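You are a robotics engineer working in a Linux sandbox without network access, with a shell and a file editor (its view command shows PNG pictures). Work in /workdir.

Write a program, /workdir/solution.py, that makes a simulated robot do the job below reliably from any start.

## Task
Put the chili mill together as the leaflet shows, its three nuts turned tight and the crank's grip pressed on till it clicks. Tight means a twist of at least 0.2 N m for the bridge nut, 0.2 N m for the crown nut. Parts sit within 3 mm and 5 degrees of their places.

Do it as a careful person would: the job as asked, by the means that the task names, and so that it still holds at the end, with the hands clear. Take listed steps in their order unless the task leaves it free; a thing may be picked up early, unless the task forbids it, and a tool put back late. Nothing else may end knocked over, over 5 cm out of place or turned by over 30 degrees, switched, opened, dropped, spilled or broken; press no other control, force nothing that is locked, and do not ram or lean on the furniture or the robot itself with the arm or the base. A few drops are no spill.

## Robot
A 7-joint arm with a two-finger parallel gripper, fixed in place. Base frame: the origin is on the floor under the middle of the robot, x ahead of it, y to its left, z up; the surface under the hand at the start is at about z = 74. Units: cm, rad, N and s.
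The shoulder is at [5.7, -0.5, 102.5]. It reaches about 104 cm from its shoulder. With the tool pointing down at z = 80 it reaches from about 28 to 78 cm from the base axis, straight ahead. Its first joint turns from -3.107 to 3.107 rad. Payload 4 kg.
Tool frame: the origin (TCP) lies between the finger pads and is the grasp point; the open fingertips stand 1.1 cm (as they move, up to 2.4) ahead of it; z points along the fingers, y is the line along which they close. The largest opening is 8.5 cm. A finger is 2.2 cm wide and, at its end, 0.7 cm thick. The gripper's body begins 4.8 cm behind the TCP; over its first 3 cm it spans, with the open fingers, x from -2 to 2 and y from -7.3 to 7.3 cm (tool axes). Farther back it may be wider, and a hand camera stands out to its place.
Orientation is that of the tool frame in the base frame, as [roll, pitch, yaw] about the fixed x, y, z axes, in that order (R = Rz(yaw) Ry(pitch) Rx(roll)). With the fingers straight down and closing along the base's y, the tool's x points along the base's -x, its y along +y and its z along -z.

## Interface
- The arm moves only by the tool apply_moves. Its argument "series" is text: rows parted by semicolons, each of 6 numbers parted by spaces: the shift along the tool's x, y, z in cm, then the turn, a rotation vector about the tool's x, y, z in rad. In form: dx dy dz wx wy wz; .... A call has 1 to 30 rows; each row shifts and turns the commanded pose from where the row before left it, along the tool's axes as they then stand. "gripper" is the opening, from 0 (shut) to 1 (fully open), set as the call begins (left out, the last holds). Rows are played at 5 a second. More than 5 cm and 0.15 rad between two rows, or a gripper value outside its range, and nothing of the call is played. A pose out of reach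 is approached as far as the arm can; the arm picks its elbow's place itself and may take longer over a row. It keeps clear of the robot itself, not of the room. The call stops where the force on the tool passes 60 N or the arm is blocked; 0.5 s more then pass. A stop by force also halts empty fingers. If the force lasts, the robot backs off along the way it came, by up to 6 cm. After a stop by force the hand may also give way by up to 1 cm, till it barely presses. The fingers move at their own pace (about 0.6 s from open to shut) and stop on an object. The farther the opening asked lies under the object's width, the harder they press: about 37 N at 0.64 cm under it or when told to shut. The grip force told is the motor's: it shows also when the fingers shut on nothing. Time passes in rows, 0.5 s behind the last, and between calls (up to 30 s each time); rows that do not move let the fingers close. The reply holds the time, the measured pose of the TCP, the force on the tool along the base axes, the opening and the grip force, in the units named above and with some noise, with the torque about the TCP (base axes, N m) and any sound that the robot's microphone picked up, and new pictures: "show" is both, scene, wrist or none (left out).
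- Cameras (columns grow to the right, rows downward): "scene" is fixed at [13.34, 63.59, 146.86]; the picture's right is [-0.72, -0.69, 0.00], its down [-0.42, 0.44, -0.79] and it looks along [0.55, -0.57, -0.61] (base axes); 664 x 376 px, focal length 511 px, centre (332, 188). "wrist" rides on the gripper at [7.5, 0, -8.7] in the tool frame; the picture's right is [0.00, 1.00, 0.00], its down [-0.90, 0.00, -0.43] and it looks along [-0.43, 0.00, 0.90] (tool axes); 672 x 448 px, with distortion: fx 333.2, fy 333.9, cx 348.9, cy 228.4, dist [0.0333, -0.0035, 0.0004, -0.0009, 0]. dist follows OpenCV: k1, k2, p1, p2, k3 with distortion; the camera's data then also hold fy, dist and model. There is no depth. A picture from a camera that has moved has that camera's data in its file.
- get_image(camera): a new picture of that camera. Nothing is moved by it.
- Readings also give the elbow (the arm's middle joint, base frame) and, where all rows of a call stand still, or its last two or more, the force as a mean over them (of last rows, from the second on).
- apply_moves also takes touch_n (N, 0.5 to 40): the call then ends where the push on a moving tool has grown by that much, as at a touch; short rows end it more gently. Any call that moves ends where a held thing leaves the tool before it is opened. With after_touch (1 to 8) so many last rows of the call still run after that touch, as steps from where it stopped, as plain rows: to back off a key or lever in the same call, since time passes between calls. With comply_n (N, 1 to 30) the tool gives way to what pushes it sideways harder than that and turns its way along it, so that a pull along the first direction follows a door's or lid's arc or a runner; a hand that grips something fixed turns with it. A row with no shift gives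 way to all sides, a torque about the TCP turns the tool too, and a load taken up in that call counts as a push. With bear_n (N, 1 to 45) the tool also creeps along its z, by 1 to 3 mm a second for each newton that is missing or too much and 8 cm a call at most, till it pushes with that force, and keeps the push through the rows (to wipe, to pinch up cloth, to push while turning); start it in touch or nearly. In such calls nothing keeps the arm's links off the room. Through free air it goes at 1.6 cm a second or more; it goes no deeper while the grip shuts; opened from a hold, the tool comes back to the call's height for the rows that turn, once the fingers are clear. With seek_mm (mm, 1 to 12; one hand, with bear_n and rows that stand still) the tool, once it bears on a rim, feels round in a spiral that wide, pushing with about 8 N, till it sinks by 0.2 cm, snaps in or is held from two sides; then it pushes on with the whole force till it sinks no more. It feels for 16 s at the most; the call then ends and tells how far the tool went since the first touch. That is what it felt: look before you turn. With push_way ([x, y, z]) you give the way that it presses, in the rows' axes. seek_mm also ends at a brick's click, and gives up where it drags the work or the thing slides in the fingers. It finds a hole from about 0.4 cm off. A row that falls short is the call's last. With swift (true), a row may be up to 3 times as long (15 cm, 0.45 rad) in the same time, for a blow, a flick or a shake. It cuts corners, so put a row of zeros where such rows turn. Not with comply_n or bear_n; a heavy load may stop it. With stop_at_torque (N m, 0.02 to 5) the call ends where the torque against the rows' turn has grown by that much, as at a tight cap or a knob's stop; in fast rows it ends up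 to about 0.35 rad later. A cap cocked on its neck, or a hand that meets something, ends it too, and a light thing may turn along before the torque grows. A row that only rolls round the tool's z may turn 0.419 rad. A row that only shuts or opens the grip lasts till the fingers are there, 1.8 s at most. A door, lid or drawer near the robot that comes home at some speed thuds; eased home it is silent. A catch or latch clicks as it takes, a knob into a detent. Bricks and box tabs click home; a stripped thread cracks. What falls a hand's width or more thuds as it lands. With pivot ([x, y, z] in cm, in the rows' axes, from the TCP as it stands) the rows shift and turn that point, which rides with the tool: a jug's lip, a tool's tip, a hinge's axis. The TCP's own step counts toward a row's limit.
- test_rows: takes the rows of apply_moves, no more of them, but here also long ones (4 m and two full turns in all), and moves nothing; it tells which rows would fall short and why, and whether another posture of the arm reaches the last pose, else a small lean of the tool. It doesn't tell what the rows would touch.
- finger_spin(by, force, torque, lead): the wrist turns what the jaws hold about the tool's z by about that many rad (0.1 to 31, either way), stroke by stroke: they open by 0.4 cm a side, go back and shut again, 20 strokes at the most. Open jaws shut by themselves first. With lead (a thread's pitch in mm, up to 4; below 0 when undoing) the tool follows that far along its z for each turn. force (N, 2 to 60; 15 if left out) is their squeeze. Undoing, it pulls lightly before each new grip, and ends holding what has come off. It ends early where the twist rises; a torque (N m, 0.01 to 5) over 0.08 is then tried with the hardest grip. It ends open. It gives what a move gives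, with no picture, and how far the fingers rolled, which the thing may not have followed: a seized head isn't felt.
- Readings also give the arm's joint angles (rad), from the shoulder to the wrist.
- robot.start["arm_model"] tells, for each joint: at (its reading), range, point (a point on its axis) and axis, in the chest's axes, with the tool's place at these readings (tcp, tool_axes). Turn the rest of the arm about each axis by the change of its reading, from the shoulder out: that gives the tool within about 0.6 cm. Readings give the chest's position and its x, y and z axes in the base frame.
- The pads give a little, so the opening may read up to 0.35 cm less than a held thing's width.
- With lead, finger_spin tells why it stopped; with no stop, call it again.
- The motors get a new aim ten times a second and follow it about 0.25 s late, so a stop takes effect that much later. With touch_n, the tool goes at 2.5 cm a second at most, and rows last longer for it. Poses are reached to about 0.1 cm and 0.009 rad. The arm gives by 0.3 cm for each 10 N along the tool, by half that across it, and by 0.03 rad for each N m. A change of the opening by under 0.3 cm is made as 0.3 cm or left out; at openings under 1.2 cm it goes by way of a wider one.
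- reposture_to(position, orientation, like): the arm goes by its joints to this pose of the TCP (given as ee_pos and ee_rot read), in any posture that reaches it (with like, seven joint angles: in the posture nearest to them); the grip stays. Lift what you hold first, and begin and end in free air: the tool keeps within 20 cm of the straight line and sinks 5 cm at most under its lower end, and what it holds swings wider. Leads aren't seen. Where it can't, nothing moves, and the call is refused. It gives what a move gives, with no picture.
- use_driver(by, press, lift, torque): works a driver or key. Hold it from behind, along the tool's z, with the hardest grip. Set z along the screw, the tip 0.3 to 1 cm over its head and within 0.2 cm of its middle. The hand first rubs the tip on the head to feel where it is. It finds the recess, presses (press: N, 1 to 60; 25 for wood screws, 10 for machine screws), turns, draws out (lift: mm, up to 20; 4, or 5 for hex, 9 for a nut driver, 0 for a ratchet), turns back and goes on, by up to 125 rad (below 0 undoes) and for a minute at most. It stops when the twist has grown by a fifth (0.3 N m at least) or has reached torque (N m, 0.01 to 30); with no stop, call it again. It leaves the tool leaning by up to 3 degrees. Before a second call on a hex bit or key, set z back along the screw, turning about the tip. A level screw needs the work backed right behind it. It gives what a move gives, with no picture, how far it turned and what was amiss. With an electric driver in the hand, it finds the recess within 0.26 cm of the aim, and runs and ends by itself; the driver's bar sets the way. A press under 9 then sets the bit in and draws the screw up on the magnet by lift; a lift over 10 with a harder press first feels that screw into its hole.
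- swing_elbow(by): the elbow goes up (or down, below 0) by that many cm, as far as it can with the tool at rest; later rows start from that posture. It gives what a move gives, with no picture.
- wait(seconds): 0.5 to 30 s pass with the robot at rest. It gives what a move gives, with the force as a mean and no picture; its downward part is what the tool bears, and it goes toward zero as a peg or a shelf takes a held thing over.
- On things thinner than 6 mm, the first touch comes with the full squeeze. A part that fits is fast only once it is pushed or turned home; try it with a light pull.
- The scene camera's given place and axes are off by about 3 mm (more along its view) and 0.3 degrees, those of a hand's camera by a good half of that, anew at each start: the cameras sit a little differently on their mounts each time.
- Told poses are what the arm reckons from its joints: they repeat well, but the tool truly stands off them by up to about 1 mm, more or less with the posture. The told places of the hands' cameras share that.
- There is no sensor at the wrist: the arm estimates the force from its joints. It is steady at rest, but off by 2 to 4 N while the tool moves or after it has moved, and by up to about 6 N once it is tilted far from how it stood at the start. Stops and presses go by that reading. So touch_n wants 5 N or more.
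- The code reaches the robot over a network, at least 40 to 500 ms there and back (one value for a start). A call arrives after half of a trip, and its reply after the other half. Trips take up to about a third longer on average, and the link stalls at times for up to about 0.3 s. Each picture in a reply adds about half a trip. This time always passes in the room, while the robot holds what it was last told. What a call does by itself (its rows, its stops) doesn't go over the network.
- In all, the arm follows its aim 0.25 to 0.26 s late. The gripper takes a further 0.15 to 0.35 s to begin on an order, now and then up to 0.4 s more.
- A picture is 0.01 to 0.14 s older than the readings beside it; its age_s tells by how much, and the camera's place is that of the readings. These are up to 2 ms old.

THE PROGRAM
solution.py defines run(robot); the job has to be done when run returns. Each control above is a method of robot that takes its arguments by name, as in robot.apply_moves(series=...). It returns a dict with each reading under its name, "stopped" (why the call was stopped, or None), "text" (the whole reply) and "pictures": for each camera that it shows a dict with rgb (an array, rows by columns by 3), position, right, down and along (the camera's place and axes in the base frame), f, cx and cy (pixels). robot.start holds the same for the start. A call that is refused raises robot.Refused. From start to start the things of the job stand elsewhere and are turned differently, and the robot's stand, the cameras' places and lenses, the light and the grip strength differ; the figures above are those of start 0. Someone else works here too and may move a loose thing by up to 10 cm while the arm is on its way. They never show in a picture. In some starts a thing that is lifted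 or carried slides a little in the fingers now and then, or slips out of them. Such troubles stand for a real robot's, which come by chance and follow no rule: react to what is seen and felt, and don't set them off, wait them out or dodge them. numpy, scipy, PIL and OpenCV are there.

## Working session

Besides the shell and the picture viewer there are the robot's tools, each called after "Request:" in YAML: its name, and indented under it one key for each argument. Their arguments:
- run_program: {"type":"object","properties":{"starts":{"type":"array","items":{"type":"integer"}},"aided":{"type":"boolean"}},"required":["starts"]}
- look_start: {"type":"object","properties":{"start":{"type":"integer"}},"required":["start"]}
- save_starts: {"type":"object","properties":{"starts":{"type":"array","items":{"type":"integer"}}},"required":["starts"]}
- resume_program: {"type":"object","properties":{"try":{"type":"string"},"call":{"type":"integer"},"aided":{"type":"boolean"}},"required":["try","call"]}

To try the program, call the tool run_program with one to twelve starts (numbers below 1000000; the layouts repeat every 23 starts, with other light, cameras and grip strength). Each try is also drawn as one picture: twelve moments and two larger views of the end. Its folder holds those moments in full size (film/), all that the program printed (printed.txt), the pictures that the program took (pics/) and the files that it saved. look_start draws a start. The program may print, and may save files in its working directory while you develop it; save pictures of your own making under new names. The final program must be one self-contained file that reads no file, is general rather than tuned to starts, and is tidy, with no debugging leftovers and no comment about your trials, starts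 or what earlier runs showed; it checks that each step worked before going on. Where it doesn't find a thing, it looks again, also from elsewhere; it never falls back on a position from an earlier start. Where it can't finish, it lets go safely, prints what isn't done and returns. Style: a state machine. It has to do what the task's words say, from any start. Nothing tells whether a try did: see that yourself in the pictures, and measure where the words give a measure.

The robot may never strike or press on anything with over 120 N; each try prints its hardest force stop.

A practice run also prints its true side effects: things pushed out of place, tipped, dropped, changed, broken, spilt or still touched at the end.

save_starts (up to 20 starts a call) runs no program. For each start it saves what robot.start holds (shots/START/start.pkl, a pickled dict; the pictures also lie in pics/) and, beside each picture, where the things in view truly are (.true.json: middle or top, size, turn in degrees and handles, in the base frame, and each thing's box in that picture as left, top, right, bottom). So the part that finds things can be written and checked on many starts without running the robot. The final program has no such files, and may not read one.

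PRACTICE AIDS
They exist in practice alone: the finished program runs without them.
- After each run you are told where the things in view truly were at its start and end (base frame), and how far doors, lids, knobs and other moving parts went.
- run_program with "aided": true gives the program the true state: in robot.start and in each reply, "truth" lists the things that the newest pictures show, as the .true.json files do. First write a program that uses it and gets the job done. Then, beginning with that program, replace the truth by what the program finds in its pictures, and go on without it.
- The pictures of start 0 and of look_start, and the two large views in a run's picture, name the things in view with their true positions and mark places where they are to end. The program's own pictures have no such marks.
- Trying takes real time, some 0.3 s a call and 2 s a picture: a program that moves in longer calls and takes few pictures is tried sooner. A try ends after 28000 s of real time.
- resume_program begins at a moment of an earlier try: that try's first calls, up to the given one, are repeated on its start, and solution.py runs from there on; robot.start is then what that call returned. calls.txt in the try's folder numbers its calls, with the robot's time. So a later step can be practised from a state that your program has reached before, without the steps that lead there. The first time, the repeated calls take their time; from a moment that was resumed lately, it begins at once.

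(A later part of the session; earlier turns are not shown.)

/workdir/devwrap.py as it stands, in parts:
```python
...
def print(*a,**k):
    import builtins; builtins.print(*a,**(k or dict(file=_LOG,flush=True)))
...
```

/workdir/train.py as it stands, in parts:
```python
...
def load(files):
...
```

```bash
cd /workdir; ls; ls train | head -50; ls runs | tail -50; wc src/*
```

```text
__pycache__
_quick.py
_res.py
build.sh
collect.py
ctx.sh
dev.py
devwrap.py
e1.py
edit.py
handeye.py
he0.npy
he_all.pkl
he_all.py
inhand.py
labels.py
labels2.py
lg.sh
lib0.py
m1.py
m2.py
m3.py
measure.py
moves.py
names.py
net1.npz
net2.npz
pack.py
pics
poses.py
render.py
res.py
runs
scatter.py
sheet.py
shots
shots.py
showlab.py
solution.py
src
src_015
start0
t1.py
t2.py
t3.py
t4.py
t5.py
tinhand.py
tp_a.log
tp_b.log
tplan.py
train
train.py
train1.log
train2.log
truth.py
ts_a.log
ts_b.log
tsurvey.py
v
009_start1.pkl
009_start8.pkl
010_start0.pkl
010_start10.pkl
010_start11.pkl
010_start12.pkl
010_start13.pkl
010_start2.pkl
010_start3.pkl
010_start4.pkl
010_start5.pkl
010_start6.pkl
010_start7.pkl
010_start9.pkl
011_start14.pkl
011_start15.pkl
011_start16.pkl
011_start17.pkl
011_start18.pkl
011_start19.pkl
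011_start20.pkl
011_start21.pkl
011_start22.pkl
016_start67.pkl
017_start109.pkl
010_start7
010_start9
011_start14
011_start15
011_start16
011_start17
011_start18
011_start19
011_start20
011_start21
011_start22
012_start9
013_start9
014_start9
015_start0
015_start1
015_start10
015_start12
015_start15
015_start18
015_start2
015_start20
015_start3
015_start5
015_start6
015_start8
016_start49
016_start50
016_start51
016_start53
016_start54
016_start57
016_start58
016_start59
016_start60
016_start61
016_start62
016_start67
017_start100
017_start101
017_start102
017_start103
017_start104
017_start105
017_start106
017_start107
017_start108
017_start109
017_start110
017_start111
   310   1535  13066 src/a_geom.py
    71    485   4158 src/b_models.py
    54    358   2629 src/c_hand.py
   177   1040   8690 src/d_camera.py
   171   1239   9427 src/e_fit.py
   132    747   6491 src/f_arm.py
   191   1238  10217 src/g_room.py
   141   1055   8380 src/h_sight.py
   309   2247  17445 src/i_plan.py
   229   1374  12444 src/j_eyes.py
   406   1792  18561 src/k_job.py
   949    955 114204 src/z_weights.py
  3140  14065 225712 total
```

```bash
cd /workdir; cat train.py; cat labels2.py; cat pack.py; cat build.sh
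```

```text
"usage: train.py out.npz steps lr [init.npz]"
import numpy as np,cv2,pickle,glob,sys,time,os
from scipy.linalg.blas import sgemm
cv2.setNumThreads(1); rng=np.random.default_rng(); f32=np.float32
NC=21; S=192; B=8
SPEC=[(12,16),(16,28),(28,28),(28,36),(36,36),(36,36),(36,36),(36,36),(36,36),(36,36),(36,28),(28,16),(16,20)]
def offs(w): return [(i-1)*w+(j-1) for i in range(3) for j in range(3)]
def border(Y): Y[:,0]=0;Y[:,-1]=0;Y[:,:,0]=0;Y[:,:,-1]=0; return Y
def conv(X,W,b=None):
    n,h,w,c=X.shape; Y=np.empty((n,h,w,W.shape[2]),f32); Y[:]=0 if b is None else b
    x=X.reshape(-1,c); y=Y.reshape(-1,W.shape[2]); m=w+1; O=offs(w)
    for a in range(m,len(x)-m,4096):
        e=min(a+4096,len(x)-m)
        for k,o in enumerate(O): sgemm(1.,W[k].T,x[a+o:e+o].T,1.,y[a:e].T,overwrite_c=1)
    return border(Y)
def wgrad(X,D):
    n,h,w,c=X.shape; x=X.reshape(-1,c); d=D.reshape(-1,D.shape[3]); m=w+1; G=np.zeros((9,c,d.shape[1]),f32); O=offs(w)
    for a in range(m,len(x)-m,1024):
        e=min(a+1024,len(x)-m)
        for k,o in enumerate(O): G[k]+=x[a+o:e+o].T@d[a:e]
    return G,np.ones(len(d),f32)@d
def pool(X,k=0.25):
    n,h,w,c=X.shape; Y=np.zeros((n,h//2+1,w//2+1,c),f32); I=X[:,1:-1,1:-1]; t=I[:,::2]+I[:,1::2]; Y[:,1:-1,1:-1]=(t[:,:,::2]+t[:,:,1::2])*f32(k); return Y
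def upadd(X,Z,k=1):
    Y=Z.copy(); I=X[:,1:-1,1:-1]*f32(k)
    for i in (1,2):
        for j in (1,2): Y[:,i:-1:2,j:-1:2]+=I
    return Y
def forward(P,X):
    I=[];A=[]
    def c(x):
        i=len(I); I.append(x); y=conv(x,P[2*i],P[2*i+1]); np.maximum(y,0,out=y); A.append(y); return y
    e1=c(X); e2=c(c(pool(e1))); e3=c(c(pool(e2))); e4=c(c(pool(e3))); e5=c(c(pool(e4)))
    d=c(upadd(c(upadd(c(upadd(c(upadd(e5,e4)),e3)),e2)),e1))
    return d.reshape(-1,d.shape[3])@P[-2]+P[-1],I,A
def backward(P,I,A,dl):
    G=[None]*len(P); G[-2]=A[-1].reshape(len(dl),-1).T@dl; G[-1]=np.ones(len(dl),f32)@dl
    def b(i,d):
        d*=A[i]>0; G[2*i],G[2*i+1]=wgrad(I[i],d)
        if i: return conv(d,np.ascontiguousarray(P[2*i][::-1].transpose(0,2,1)))
    s1=b(12,(dl@P[-2].T).reshape(A[-1].shape)); s2=b(11,pool(s1,1)); s3=b(10,pool(s2,1)); s4=b(9,pool(s3,1))
    d=b(7,b(8,pool(s4,1))); d=b(5,b(6,upadd(d,s4,.25))); d=b(3,b(4,upadd(d,s3,.25))); d=b(1,b(2,upadd(d,s2,.25))); b(0,upadd(d,s1,.25))
    return G
def prep(rgb,mean):
    x=np.log(rgb+f32(12))-f32(np.log(mean+12)); x=x@(np.eye(3)*4-0.85).astype(f32); h,w=x.shape[:2]
    return x.reshape(h//2,2,w//2,2,3).transpose(0,2,1,3,4).reshape(h//2,w//2,12)
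def load(files):
    items=[]
    for f in files: items+=pickle.load(open(f,'rb'))
    name=f'/tmp/train{os.getpid()}.bin'; M=np.memmap(name,np.uint8,'w+',shape=(len(items),448,672,4)); os.unlink(name); D=[]; spots=[[] for _ in range(NC)]
    for i,(a,b,tag) in enumerate(items):
        a=cv2.imdecode(a,-1); b=cv2.imdecode(b,-1); a=a[:448,:672]; b=b[:448,:672]; h,w=b.shape; M[i,:h,:w,:3]=a; M[i,:h,:w,3]=b; D.append((np.asarray(M[i,:h,:w]),float(a.mean()),tag))
        sub=b[::2,::2]
        for c in np.unique(sub):
            if c<NC:
                y,x=np.nonzero(sub==c)
                if len(y)>3:
                    for k in rng.integers(len(y),size=int(np.clip(len(y)**.5/4,1,8))): spots[c].append((i,2*x[k],2*y[k]))
    return D,spots
CP=np.array([5,1.5,1.5,1,1,1,1.5,1.2,.7,2,1.5,1.5,1,1,2,1,1.2,2,1.2,1.5,1.]); CP/=CP.sum()
def crop(D,spots,c,jit=50):
    i,x,y=spots[c][rng.integers(len(spots[c]))]; im,mean,tag=D[i]
    s=np.exp(rng.normal(0.03,0.2)); a=rng.uniform(0,2*np.pi) if rng.random()<.5 else rng.normal(0,.1)
    A=s*np.array([[np.cos(a),-np.sin(a)],[np.sin(a),np.cos(a)]])@np.diag([rng.choice([-1,1]),1])
    M=np.c_[A,S/2+rng.uniform(-jit,jit,2)-A@[x,y]]
    w=cv2.warpAffine(im,M,(S,S),flags=cv2.INTER_LINEAR,borderMode=cv2.BORDER_REFLECT); n=cv2.warpAffine(im,M,(S,S),flags=cv2.INTER_NEAREST,borderMode=cv2.BORDER_CONSTANT,borderValue=(255,)*4)
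    out=cv2.warpAffine(np.ones(im.shape[:2],np.uint8),M,(S,S),flags=cv2.INTER_NEAREST)==0; w[out]=mean
    return w[...,:3].astype(f32),n[...,3].copy(),mean
def sample(D,spots):
    x,l,mean=crop(D,spots,rng.choice(NC,p=CP))
    while rng.random()<0.25:
        c=rng.integers(9,20); x2,l2,m2=crop(D,spots,c,60); m=(l2==c).astype(np.uint8)
        m|=(l2==20)&(cv2.dilate(m,np.ones((13,13),np.uint8))>0)
        al=cv2.GaussianBlur(m.astype(f32),(0,0),0.7)[...,None]; x=x*(1-al)+x2*al*f32((mean/m2)**.7); l[m>0]=l2[m>0]
    g=np.exp(rng.normal(0,.035,3)+rng.normal(0,.15)).astype(f32)
    if rng.random()<.25:
        f=cv2.resize(rng.normal(0,1,(4,4)).astype(f32),(S,S),interpolation=cv2.INTER_CUBIC); f=np.clip(f*f32(rng.uniform(1,8)),0,1)[...,None]
        x=x*np.exp(f*(f32(rng.uniform(-.6,.7))*np.array([1.1,1,.85],f32)))
    e=np.exp(rng.normal(0,.2)); x=x*(g*f32(e)); mean*=e
    if rng.random()<.4: x=f32(mean)*(x/f32(mean))**f32(np.exp(rng.normal(0,.12)))
    if rng.random()<.3: gr=x.mean(2,keepdims=True); x=gr+(x-gr)*f32(rng.uniform(.75,1.25))
    x=np.clip(x,0,255)
    r=rng.random()
    if r<.3: x=cv2.GaussianBlur(x,(0,0),rng.uniform(.4,1.3))
    elif r<.5: x=x+(x-cv2.GaussianBlur(x,(0,0),1.0))*f32(rng.uniform(0,1.2))
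    if rng.random()<.6: x=x+NOISE[rng.integers(64):,rng.integers(64):][:S,:S]*f32(rng.uniform(0,5))
    return prep(np.clip(x,0,255),mean),l[rng.integers(2)::2,rng.integers(2)::2]
NOISE=rng.normal(0,1,(S+64,S+64,3)).astype(f32)
CW=np.zeros(256,f32); CW[:NC]=1.5; CW[:3]=1; CW[3:5]=1; CW[20]=2.5
if __name__=='__main__':
    out,steps,lr=sys.argv[1],int(sys.argv[2]),float(sys.argv[3])
    D,spots=load(sorted(glob.glob('train/*.pkl'))); print(len(D),flush=True)
    P=[]
    for a,b in SPEC: P+=[rng.normal(0,(1.6/(9*a))**.5,(9,a,b)).astype(f32),np.zeros(b,f32)]
    P+=[rng.normal(0,.15,(20,NC)).astype(f32),np.zeros(NC,f32)]
    if len(sys.argv)>4: z=np.load(sys.argv[4]); P=[z[f'arr_{i}'] for i in range(len(P))]
    ST=[{} for p in P[::2]]; t0=time.time(); conf=np.zeros((NC,NC)); tot=[]; gn=None
    for t in range(1,steps+1):
        X=np.zeros((B,S//2+2,S//2+2,12),f32); L=np.full((B,S//2+2,S//2+2),255,np.uint8)
        for k in range(B): X[k,1:-1,1:-1],L[k,1:-1,1:-1]=sample(D,spots)
        z,I,A=forward(P,X); L=L.ravel(); w=CW[L]; lab=np.minimum(L,NC-1); ar=np.arange(len(L))
        zt=np.ascontiguousarray(z.T); zt-=zt.max(0); np.maximum(zt,-25,out=zt); np.exp(zt,out=zt); zt/=zt.sum(0)
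        tot.append(float(-(np.log(zt[lab,ar])*w).sum()/w.sum()))
        if t%10==0: k=w>0; np.add.at(conf,(lab[k],zt.argmax(0)[k]),1)
        zt[lab,ar]-=1; zt*=w/f32(len(L)); G=backward(P,I,A,np.ascontiguousarray(zt.T))
        n=np.sqrt(sum(float((g*g).sum()) for g in G)); gn=n if gn is None else .98*gn+.02*min(n,2*gn); sc=min(1,1.3*gn/n)
        r=lr*min(t/200,1)*min(1,max(0.01,(1-t/steps)/0.7))
        for i,st in enumerate(ST):
            W,b=P[2*i],P[2*i+1]; g=np.r_[G[2*i].reshape(-1,len(b)),G[2*i+1][None]]*f32(sc)
            if not st: st.update(L=g@g.T,R=g.T@g,m=0*g,v=0*g,U=np.linalg.eigh(g@g.T)[1][:,::-1].copy(),V=np.linalg.eigh(g.T@g)[1][:,::-1].copy()); continue
            st['m']+=f32(.07)*(g-st['m']); U,V=st['U'],st['V']; q=U.T@g@V; st['v']+=f32(.01)*(q*q-st['v'])
            u=U@((U.T@st['m']@V)/(np.sqrt(st['v']/f32(1-.99**(t-1)))+f32(1e-9)))@V.T*f32(r/(1-.93**(t-1)))
            W-=u[:-1].reshape(W.shape); b-=u[-1]; W*=f32(1-0.02*r)
            st['L']+=f32(.01)*(g@g.T-st['L']); st['R']+=f32(.01)*(g.T@g-st['R'])
            if (t+2*i)%25==0 or t<12:
                for M,Q,ax in (('L','U',0),('R','V',1)):
                    A_=st[M].astype(float)@st[Q]; o=np.argsort(-(A_*st[Q]).sum(0)); st['v']=st['v'].take(o,ax); st[Q]=np.linalg.qr(A_[:,o])[0].astype(f32)
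        if t%500==0:
            iou=np.diag(conf)/(conf.sum(0)+conf.sum(1)-np.diag(conf)+1)
            print(t,round(time.time()-t0),round(np.mean(tot),4),(100*iou).astype(int).tolist(),flush=True); tot=[]; conf[:]=0; np.savez(out,*P)
"labels for the pictures of job runs: python labels2.py PART NPARTS 'runs/01[567]_*'"
from labels import *
import collections
def view_of(s):
    p=dict(s['pic']); p['rgb']=cv2.imdecode(p['rgb'],-1)
    return View(p,s['opening'],Pose(*s['corr']) if s['opening'] is not None else None)
def cam_of(s):
    p=dict(s['pic']); p['rgb']=np.zeros((448,672,3),np.uint8) if s['opening'] is not None else np.zeros((376,664,3),np.uint8)
    v=View(p,s['opening'],Pose(*s['corr']) if s['opening'] is not None else None); v.rgb=None; return v
def same(a,b,k):
    return norm(np.subtract(a['centre'],b['centre']))<0.16 and abs(a['tilt']-b['tilt'])<3 and (k in ROUND and a['tilt']%180<2 or abs(wrap(np.radians(a['yaw']-b['yaw'])))<0.04)
def episodes(S):
    E=[]
    for i,s in enumerate(S):
        for t in s['truth'] or []:
            k=NAMES.get(t['name'])
            if not k: continue
            e=next((e for e in E[::-1] if e['k']==k and same(e['t'],t,k)),None)
            if e is None: e=dict(k=k,t=t,idx=[]); E.append(e)
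            e['idx'].append(i)
    return E
def solve(e,S,C,view):
    k,t=e['k'],e['t']; sh=SHAPES[k]; mid=np.array(MID[k],float); c=np.array(t['centre'],float); tilt=np.radians(t['tilt']); R0=about_z(np.radians(t['yaw']))
    at=lambda R:Pose(c,R)@Pose(-mid)
    if k=='leaflet': return at(R0),1
    bel=[]
    for i in sorted(set(e['idx']+[min(j+1,len(S)-1) for j in e['idx']])):
        s=S[i]; ps=[Pose(*p) for n,p in s['bodies'].items() if kind_of(n)==k]
        if C[i].tool and s['name'] and kind_of(s['name'])==k:
            for q in (s['load'],s.get('held'),S[min(i+1,len(S)-1)]['load']):
                if q and i in e['idx']: ps.append(C[i].tool@Pose(*q))
        for p in ps:
            if abs(np.linalg.det(p.R)-1)>1e-3 or not np.isfinite(p.R).all(): continue
            for p in [p]+([p@Pose(mid,HAND_DOWN)@Pose(-mid)] if k in EITHER_WAY_UP else []):
                if norm(p(mid)-c)<0.6 and abs(angle_between(p.axis,UP)-tilt)<0.09 and all(norm(p.step_from(b)[3:])>0.03 for b in bel): bel.append(p)
    use=[i for i in e['idx'] if C[i].tool and C[i].frames(c[None])[0]]; use.sort(key=lambda i:norm(C[i].eye-c)); use=use[:3]
    if k=='board':
        good=[p for p in bel if norm(p(mid)-c)<0.3]; return (good[-1] if good else at(R0)),1
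    if k in ROUND and t['tilt']%180<1: return at(turn([tilt,0,0])),1
    V=[view(i) for i in use]
    if not V: return (at(bel[-1].R),1) if bel else (at(R0),1) if t['tilt']==0 else (at(R0),0)
    fit=lambda R,reaches,V=V:fit_edges([Body(sh,at(R))],V,[.04,.04,.04]+[0.02*(t['tilt']>0)]*2+[0.02],reaches=reaches)
    best=max([fit(p.R,(4,3,2)) for p in bel[-3:]]+([fit(R0,(4,3,2))] if t['tilt']==0 else []),key=lambda f:f[1],default=(None,0))
    if best[1]<0.3 and t['tilt']>0:
        Rs=[]
        for a in np.radians(np.arange(0,360,10 if t['tilt']>15 else 45)):
            R=turn(tilt*about_z(a)[:,0])
            if k not in ROUND:
                ps=np.radians(np.arange(0,360,1.)); x=np.array([R@about_z(p)[:,0] for p in ps]); d=np.abs(wrap(np.arctan2(x[:,1],x[:,0])-np.radians(t['yaw'])))+0.02/np.maximum(np.hypot(x[:,0],x[:,1]),1e-3); R=R@about_z(ps[d.argmin()])
            Rs.append(R)
        f=sorted([fit(R,(5,),V[:2]) for R in Rs],key=lambda f:-f[1])[:5]
        best=max([best]+[fit(p.R,(4,3,2)) for p,_ in f],key=lambda f:f[1])
    return best[0] or at(R0),best[1]+0.12*bool(bel)+(t['tilt']==0)
KEEP={'015':dict(survey=.06,locate_case=.06,plan_mounting=.4,take=.5),'016':dict(survey=.2,locate_case=.3,plan_mounting=.5,take=.7),'017':dict(survey=.6,plan_mounting=.5,take=.7)}
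def do(run):
    S=pickle.load(open(f'runs/{run}/shots.pkl','rb')); rng=np.random.default_rng(0); keep=KEEP.get(run[:3],dict(survey=.15,locate_case=.2,plan_mounting=.3,take=.4,align=.5))
    good=[s for s in S if norm(s['corr'][0])>0]
    for s in S: s['corr']=good[0]['corr']
    C=[cam_of(s) for s in S]; view=functools.lru_cache(40)(lambda i:view_of(S[i])); E=episodes(S); out=[]; bad=[]
    for i,s in enumerate(S):
        if rng.random()>keep.get(s['tag'],1) or not s['truth']: continue
        poses={}; unsure=[]; listed=collections.Counter(e['k'] for e in E if i in e['idx'])
        for e in E:
            between=e['idx'][0]<i<e['idx'][-1] and listed[e['k']]<1+(e['k']=='nut')
            if i in e['idx'] or between or e['k'] in('board','leaflet','case') and not listed[e['k']] and e['k'] not in poses:
                if 'sol' not in e:
                    e['sol']=solve(e,S,C,view)
                    if e['sol'][1]<0.22: bad.append(f"{e['k']}t{e['t']['tilt']}s{e['sol'][1]:.2f}")
                key=e['k'] if e['k']!='nut' else 'nutA' if 'nutA' not in poses else 'nutB'
                poses[key]=e['sol'][0]
                if e['sol'][1]<0.22: unsure.append(e)
        if 'board' not in poses: continue
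        v=view_of(s); L=label(v,dict(sorted(poses.items(),key=lambda kv:kv[0]!='board')),s['q'])
        for e in unsure:
            c=np.array(e['t']['centre']); cv2.circle(L,tuple(v.project(c).astype(int).tolist()),int(v.focal[0]*(SHAPES[e['k']].reach+0.3)/max(v.camera.local(c)[2],3)),IGN,-1)
        out.append((s['pic']['rgb'],cv2.imencode('.png',L)[1],s['tag']))
    pickle.dump(out,open(f'train/{run}.pkl','wb')); print(run,len(out),' '.join(bad),flush=True)
if __name__=='__main__':
    runs=sorted((os.path.basename(r) for r in glob.glob(sys.argv[3])),reverse=True)
    for r in runs[int(sys.argv[1])::int(sys.argv[2])]:
        if not os.path.exists(f'train/{r}.pkl'): do(r)
import sys,numpy as np,zlib,base64
z=np.load(sys.argv[1]); out=b''; LV=int(sys.argv[2]) if len(sys.argv)>2 else 63
for i in range(14):
    W=z[f'arr_{2*i}']; b=z[f'arr_{2*i+1}']; W=W.reshape(-1,W.shape[-1]); s=(np.abs(W).max(0)/(127 if i in(0,13) else LV)+1e-12).astype('<f4')
    out+=s.tobytes()+b.astype('<f4').tobytes()+np.round(W/s).astype(np.int8).tobytes()
t=base64.b85encode(zlib.compress(out,9)).decode()
open('/workdir/src/z_weights.py','w').write('\n\n# ---------------------------------------------------------------- the weights of the network, packed\n\nWEIGHTS = """\n'+'\n'.join(t[i:i+120] for i in range(0,len(t),120))+'\n"""\n'); print(len(t))
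#!/bin/sh
cd /workdir
if [ "$1" = final ]; then cat src/*.py > solution.py; else cat src/*.py devwrap.py $1 > solution.py; fi
python -m py_compile solution.py && wc solution.py
```

```bash
cd /workdir; cat showlab.py; cat labels.py; sed -n 1,60p render.py; ls -la train | tail -5; df -h /tmp /workdir
```

```text
from render import *
d=pickle.load(open(f'train/{sys.argv[1]}.pkl','rb')); idx=eval(sys.argv[2])
sheet([show(cv2.imdecode(d[i][0],-1),cv2.imdecode(d[i][1],-1)) for i in idx],'v/s.png',3)
from poses import *
_s=pickle.load(open('shots/0/start.pkl','rb')); AM=_s['arm_model']; CH=np.array(_s['chest position'])
def fk(q):
    P=Pose(CH); pts=[]
    for a,p,ax,at in zip(q,AM['point'],AM['axis'],AM['at']):
        pts.append(P(p)); R=turn(np.array(ax)*(a-at)); P=P@Pose(np.array(p)-R@np.array(p),R)
    return pts,P(AM['tcp'])
def capsules(v,q):
    pts,tcp=fk(q); chain=[np.array([5.7,0,70.]),pts[1],pts[3],pts[5],tcp]; w,h=v.size; inner=np.zeros((h,w),np.uint8); outer=inner.copy()
    for n,(a,b) in enumerate(zip(chain,chain[1:])):
        for s in np.linspace(0,1,30):
            p=a+s*(b-a); z=v.camera.local(p)[2]
            if z<10: continue
            u=tuple(v.project(p).astype(int)); hand=n==3 and s>0.35
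            cv2.circle(outer,u,int(v.focal[0]*(11 if hand else 7.5)/z),1,-1)
            if not(n==3 and s>0.75): cv2.circle(inner,u,int(v.focal[0]*2.5/z),1,-1)
    return inner>0,outer>0
def label(v,poses,q=None,refine=True):
    items=[(kind(k),Body(ALL[kind(k)],p)) for k,p in poses.items()]
    if v.tool is None:
        big=[b for k,b in items if k in('board','case','hopper','bridge','till','ring')]; c=big[0].pose
        p,sc=fit_edges(big,[v],[.5,.5,.5,.004,.004,.004],reaches=(8,5,3,2)); v.camera=c@p.inverse()@v.camera
    elif refine:
        new=[]
        for k,b in items:
            if k not in('leaflet',) and v.frames(b.pose(b.shape.corners)).any():
                p,sc=fit_edges([b],[v],[.03 if k!='grip' else .08]*2+[.02,0,0,0],[o for n,o in items if o is not b and n not in('board','leaflet')],reaches=(3,2)); b=Body(b.shape,p)
            new.append((k,b))
        items=new
    rays=all_rays(v); L,Z=cast(v,rays,items)
    if 'leaflet' in poses:
        L2,Z2=cast(v,rays,[('leaflet',Body(Shape([Box((-20.9,20.9),(-9.55+13.4*f,9.55-5.7*f),(0,26.5*f)) for f in np.linspace(.03,.97,20)]),poses['leaflet']))]); L[Z2<Z]=LI['leaflet']
    k3=lambda n:cv2.getStructuringElement(cv2.MORPH_ELLIPSE,(2*n+1,2*n+1))
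    lf=(L==LI['leaflet']).astype(np.uint8); n=5 if v.tool is None else 8
    L[(cv2.dilate(lf,k3(n))>0)&(cv2.erode(lf,k3(2))==0)&((L==0)|(lf>0))]=IGN
    if v.tool is None:
        inner,outer=capsules(v,q); L[outer&(L!=0)]=IGN; L[inner]=0
    else:
        pads,links=fingers(v.opening)
        _,Zp=cast(v,rays,[('other',Body(pads,v.tool))]); _,Zl=cast(v,rays,[('other',Body(links,v.tool))])
        mp=(Zp<Z+0.1).astype(np.uint8); ml=(Zl<Z).astype(np.uint8)
        L[((cv2.dilate(mp,k3(2))|cv2.dilate(ml,k3(12)))>0)&(L!=0)]=IGN; L[(cv2.erode(mp,k3(2))|cv2.erode(ml|mp,k3(14)))>0]=0
    return L
def unpack(d): return {k:Pose(*p) for k,p in d.items()}
if __name__=='__main__':
    os.makedirs('train',exist_ok=True)
    for r in RUNS[int(sys.argv[1])::2]:
        T,vs=load_cal(r); P=pickle.load(open(f'runs/{r}/poses.pkl','rb')); D=pickle.load(open(f'runs/{r}/data.pkl','rb'))['D']; out=[]
        for v,p,e in zip(vs,P,D): out.append((cv2.imencode('.png',v.rgb)[1],cv2.imencode('.png',label(v,unpack(p),e['q']))[1],v.tag))
        n=int(r.split('start')[1])
        for m in (n,n+23,n+46):
            if os.path.exists(f'shots/{m}/start.pkl'):
                s=pickle.load(open(f'shots/{m}/start.pkl','rb')); v=View(s['pictures']['scene'])
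                out.append((cv2.imencode('.png',v.rgb)[1],cv2.imencode('.png',label(v,unpack(P[0]),s['joint angles']))[1],'scene'))
                v=View(s['pictures']['wrist'],8.5)
                if m==n: v.camera=v.told@Pose(HE[r][:3],turn(HE[r][3:]))
                out.append((cv2.imencode('.png',v.rgb)[1],cv2.imencode('.png',label(v,unpack(P[0])))[1],'start'))
        pickle.dump(out,open(f'train/{r}.pkl','wb')); print(r,len(out),flush=True)
"analytic ray casting of the shapes, for training labels"
from dev import *
LI={k:i for i,k in enumerate(LABELS)}; IGN=255
def hit_box(s,o,d,grow=0.0):
    o=s.at.local(o); d=(d@s.at.R).astype(np.float32); d[np.abs(d)<1e-7]=1e-7
    a=((s.low-grow-o).astype(np.float32))/d; b=((s.high+grow-o).astype(np.float32))/d
    n=np.minimum(a,b).max(1); f=np.maximum(a,b).min(1)
    return np.where((n<f)&(n>0),n,np.inf),None
def hit_turned(s,o,d,grow=0.0):
    o=s.at.local(o); d=d@s.at.R; T=np.full(len(d),np.inf); bore=np.zeros(len(d),bool)
    for (r0,z0),(r1,z1) in zip(s.outline,s.ends):
        if r0==0 and r1==0: continue
        if z0==z1:
            t=(z0-o[2])/np.where(np.abs(d[:,2])<1e-9,1e-9,d[:,2]); r=np.hypot(o[0]+t*d[:,0],o[1]+t*d[:,1]); lo=min(r0,r1); small=0<lo<0.5
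            ok=(r<=max(r0,r1))&((r>=lo)|small)&(t>0)&(t<T); T[ok]=t[ok]; bore[ok]=(r<lo)[ok]
        else:
            k=(r1-r0)/(z1-z0); c=r0+k*(o[2]-z0)
            A=d[:,0]**2+d[:,1]**2-(k*d[:,2])**2; B=o[0]*d[:,0]+o[1]*d[:,1]-c*k*d[:,2]; C=o[0]**2+o[1]**2-c*c
            D=B*B-A*C; q=np.sqrt(np.maximum(D,0)); A=np.where(np.abs(A)<1e-9,1e-9,A)
            for t in ((-B-q)/A,(-B+q)/A):
                z=o[2]+t*d[:,2]; ok=(D>0)&(z>=min(z0,z1))&(z<=max(z0,z1))&(t>0)&(t<T); T[ok]=t[ok]; bore[ok]=False
    return T,bore
def all_rays(v):
    w,h=v.size; g=np.stack(np.meshgrid(np.arange(w),np.arange(h)),-1).reshape(-1,2); return v.rays(g)
def cast(v,rays,items,grow=0.0):
    "items: (name, body). returns label image and depth"
    w,h=v.size; Z=np.full(w*h,np.inf); L=np.zeros(w*h,np.uint8)
    for name,b in items:
        o=b.pose.local(v.eye)
        for s in b.shape.solids:
            c=s.corners.mean(0); rad=np.linalg.norm(s.corners-c,axis=1).max()+0.1+2*grow; off=b.pose(c)-v.eye; dist=norm(off)
            idx=np.flatnonzero(rays@off>np.sqrt(max(dist**2-rad**2,0))) if dist>rad else np.arange(len(rays))
            if not len(idx): continue
            d=rays[idx]@b.pose.R; t,bore=(hit_box if isinstance(s,Box) else hit_turned)(s,o,d,grow)
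            lab=np.full(len(idx),LI[s.label or name],np.uint8)
            if bore is not None: lab[bore]=LI['bore']
            fin=np.isfinite(t)
            for x,y,z,r,up in b.shape.bores:
                p=o+d*np.where(fin,t,0)[:,None]; lab[fin&(np.abs(p[:,2]-z)<0.01)&(np.hypot(p[:,0]-x,p[:,1]-y)<r)]=LI['bore']
            k=t<Z[idx]; Z[idx[k]]=t[k]; L[idx[k]]=lab[k]
    return L.reshape(h,w),Z.reshape(h,w)
PAL=np.array([[0,0,0],[120,120,60],[255,255,255],[90,90,140],[120,60,20],[0,200,200],[200,200,255],[255,160,60],[255,255,0],[160,255,160],[130,0,200],[200,150,0],[255,0,0],[0,160,0],[255,150,255],[255,0,130],[150,255,0],[0,90,255],[255,100,0],[0,0,255],[0,255,255]]+[[128,128,128]]*235,np.uint8)
def show(rgb,L,a=0.35):
    im=(rgb*(1-a)+PAL[L]*a).astype(np.uint8); e=np.zeros(L.shape,bool); e[1:]|=L[1:]!=L[:-1]; e[:,1:]|=L[:,1:]!=L[:,:-1]; im[e]=PAL[L][e]; return im[...,::-1].copy()
-rw-r--r--  1 agent agent 10508282 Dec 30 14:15 011_start20.pkl
-rw-r--r--  1 agent agent 12010850 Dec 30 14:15 011_start21.pkl
-rw-r--r--  1 agent agent 12973194 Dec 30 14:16 011_start22.pkl
-rw-r--r--  1 agent agent 39446962 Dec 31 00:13 016_start67.pkl
-rw-r--r--  1 agent agent 43291654 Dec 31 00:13 017_start109.pkl
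Filesystem      Size  Used Avail Use% Mounted on
/dev/vda        252G  9.5G   72G  12% /
/dev/vda        252G  9.5G   72G  12% /
```

```bash
cd /workdir; export OPENBLAS_NUM_THREADS=1; python - <<'E'
import pickle
for r in ('016_start67','017_start109'):
    d=pickle.load(open(f'train/{r}.pkl','rb')); print(len(d),[ (i,x[2]) for i,x in enumerate(d)][::4])
E
python showlab.py 017_start109 "[12,24,36,48,60,72,80,88,92]"; cp v/s.png v/s1.png; python showlab.py 016_start67 "[10,22,34,46,58,66,74,80,84]"
```

```text
97 [(0, 'survey'), (4, 'align'), (8, 'take'), (12, 'align'), (16, 'align'), (20, 'align'), (24, 'take'), (28, 'align'), (32, 'take'), (36, 'plan_mounting'), (40, 'align'), (44, 'align'), (48, 'align'), (52, 'verify'), (56, 'survey'), (60, 'survey'), (64, 'plan_mounting'), (68, 'survey'), (72, 'survey'), (76, 'survey'), (80, 'survey'), (84, 'survey'), (88, 'survey'), (92, 'survey'), (96, 'locate_case')]
116 [(0, 'survey'), (4, 'locate_case'), (8, 'align'), (12, 'scatter'), (16, 'take'), (20, 'scatter'), (24, 'plan_mounting'), (28, 'scatter'), (32, 'plan_mounting'), (36, 'scatter'), (40, 'align'), (44, 'scatter'), (48, 'take'), (52, 'scatter'), (56, 'scatter'), (60, 'scatter'), (64, 'scatter'), (68, 'scatter'), (72, 'plan_mounting'), (76, 'scatter'), (80, 'scatter'), (84, 'align'), (88, 'scatter'), (92, 'plan_mounting'), (96, 'scatter'), (100, 'plan_mounting'), (104, 'scatter'), (108, 'scatter'), (112, 'survey')]
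```

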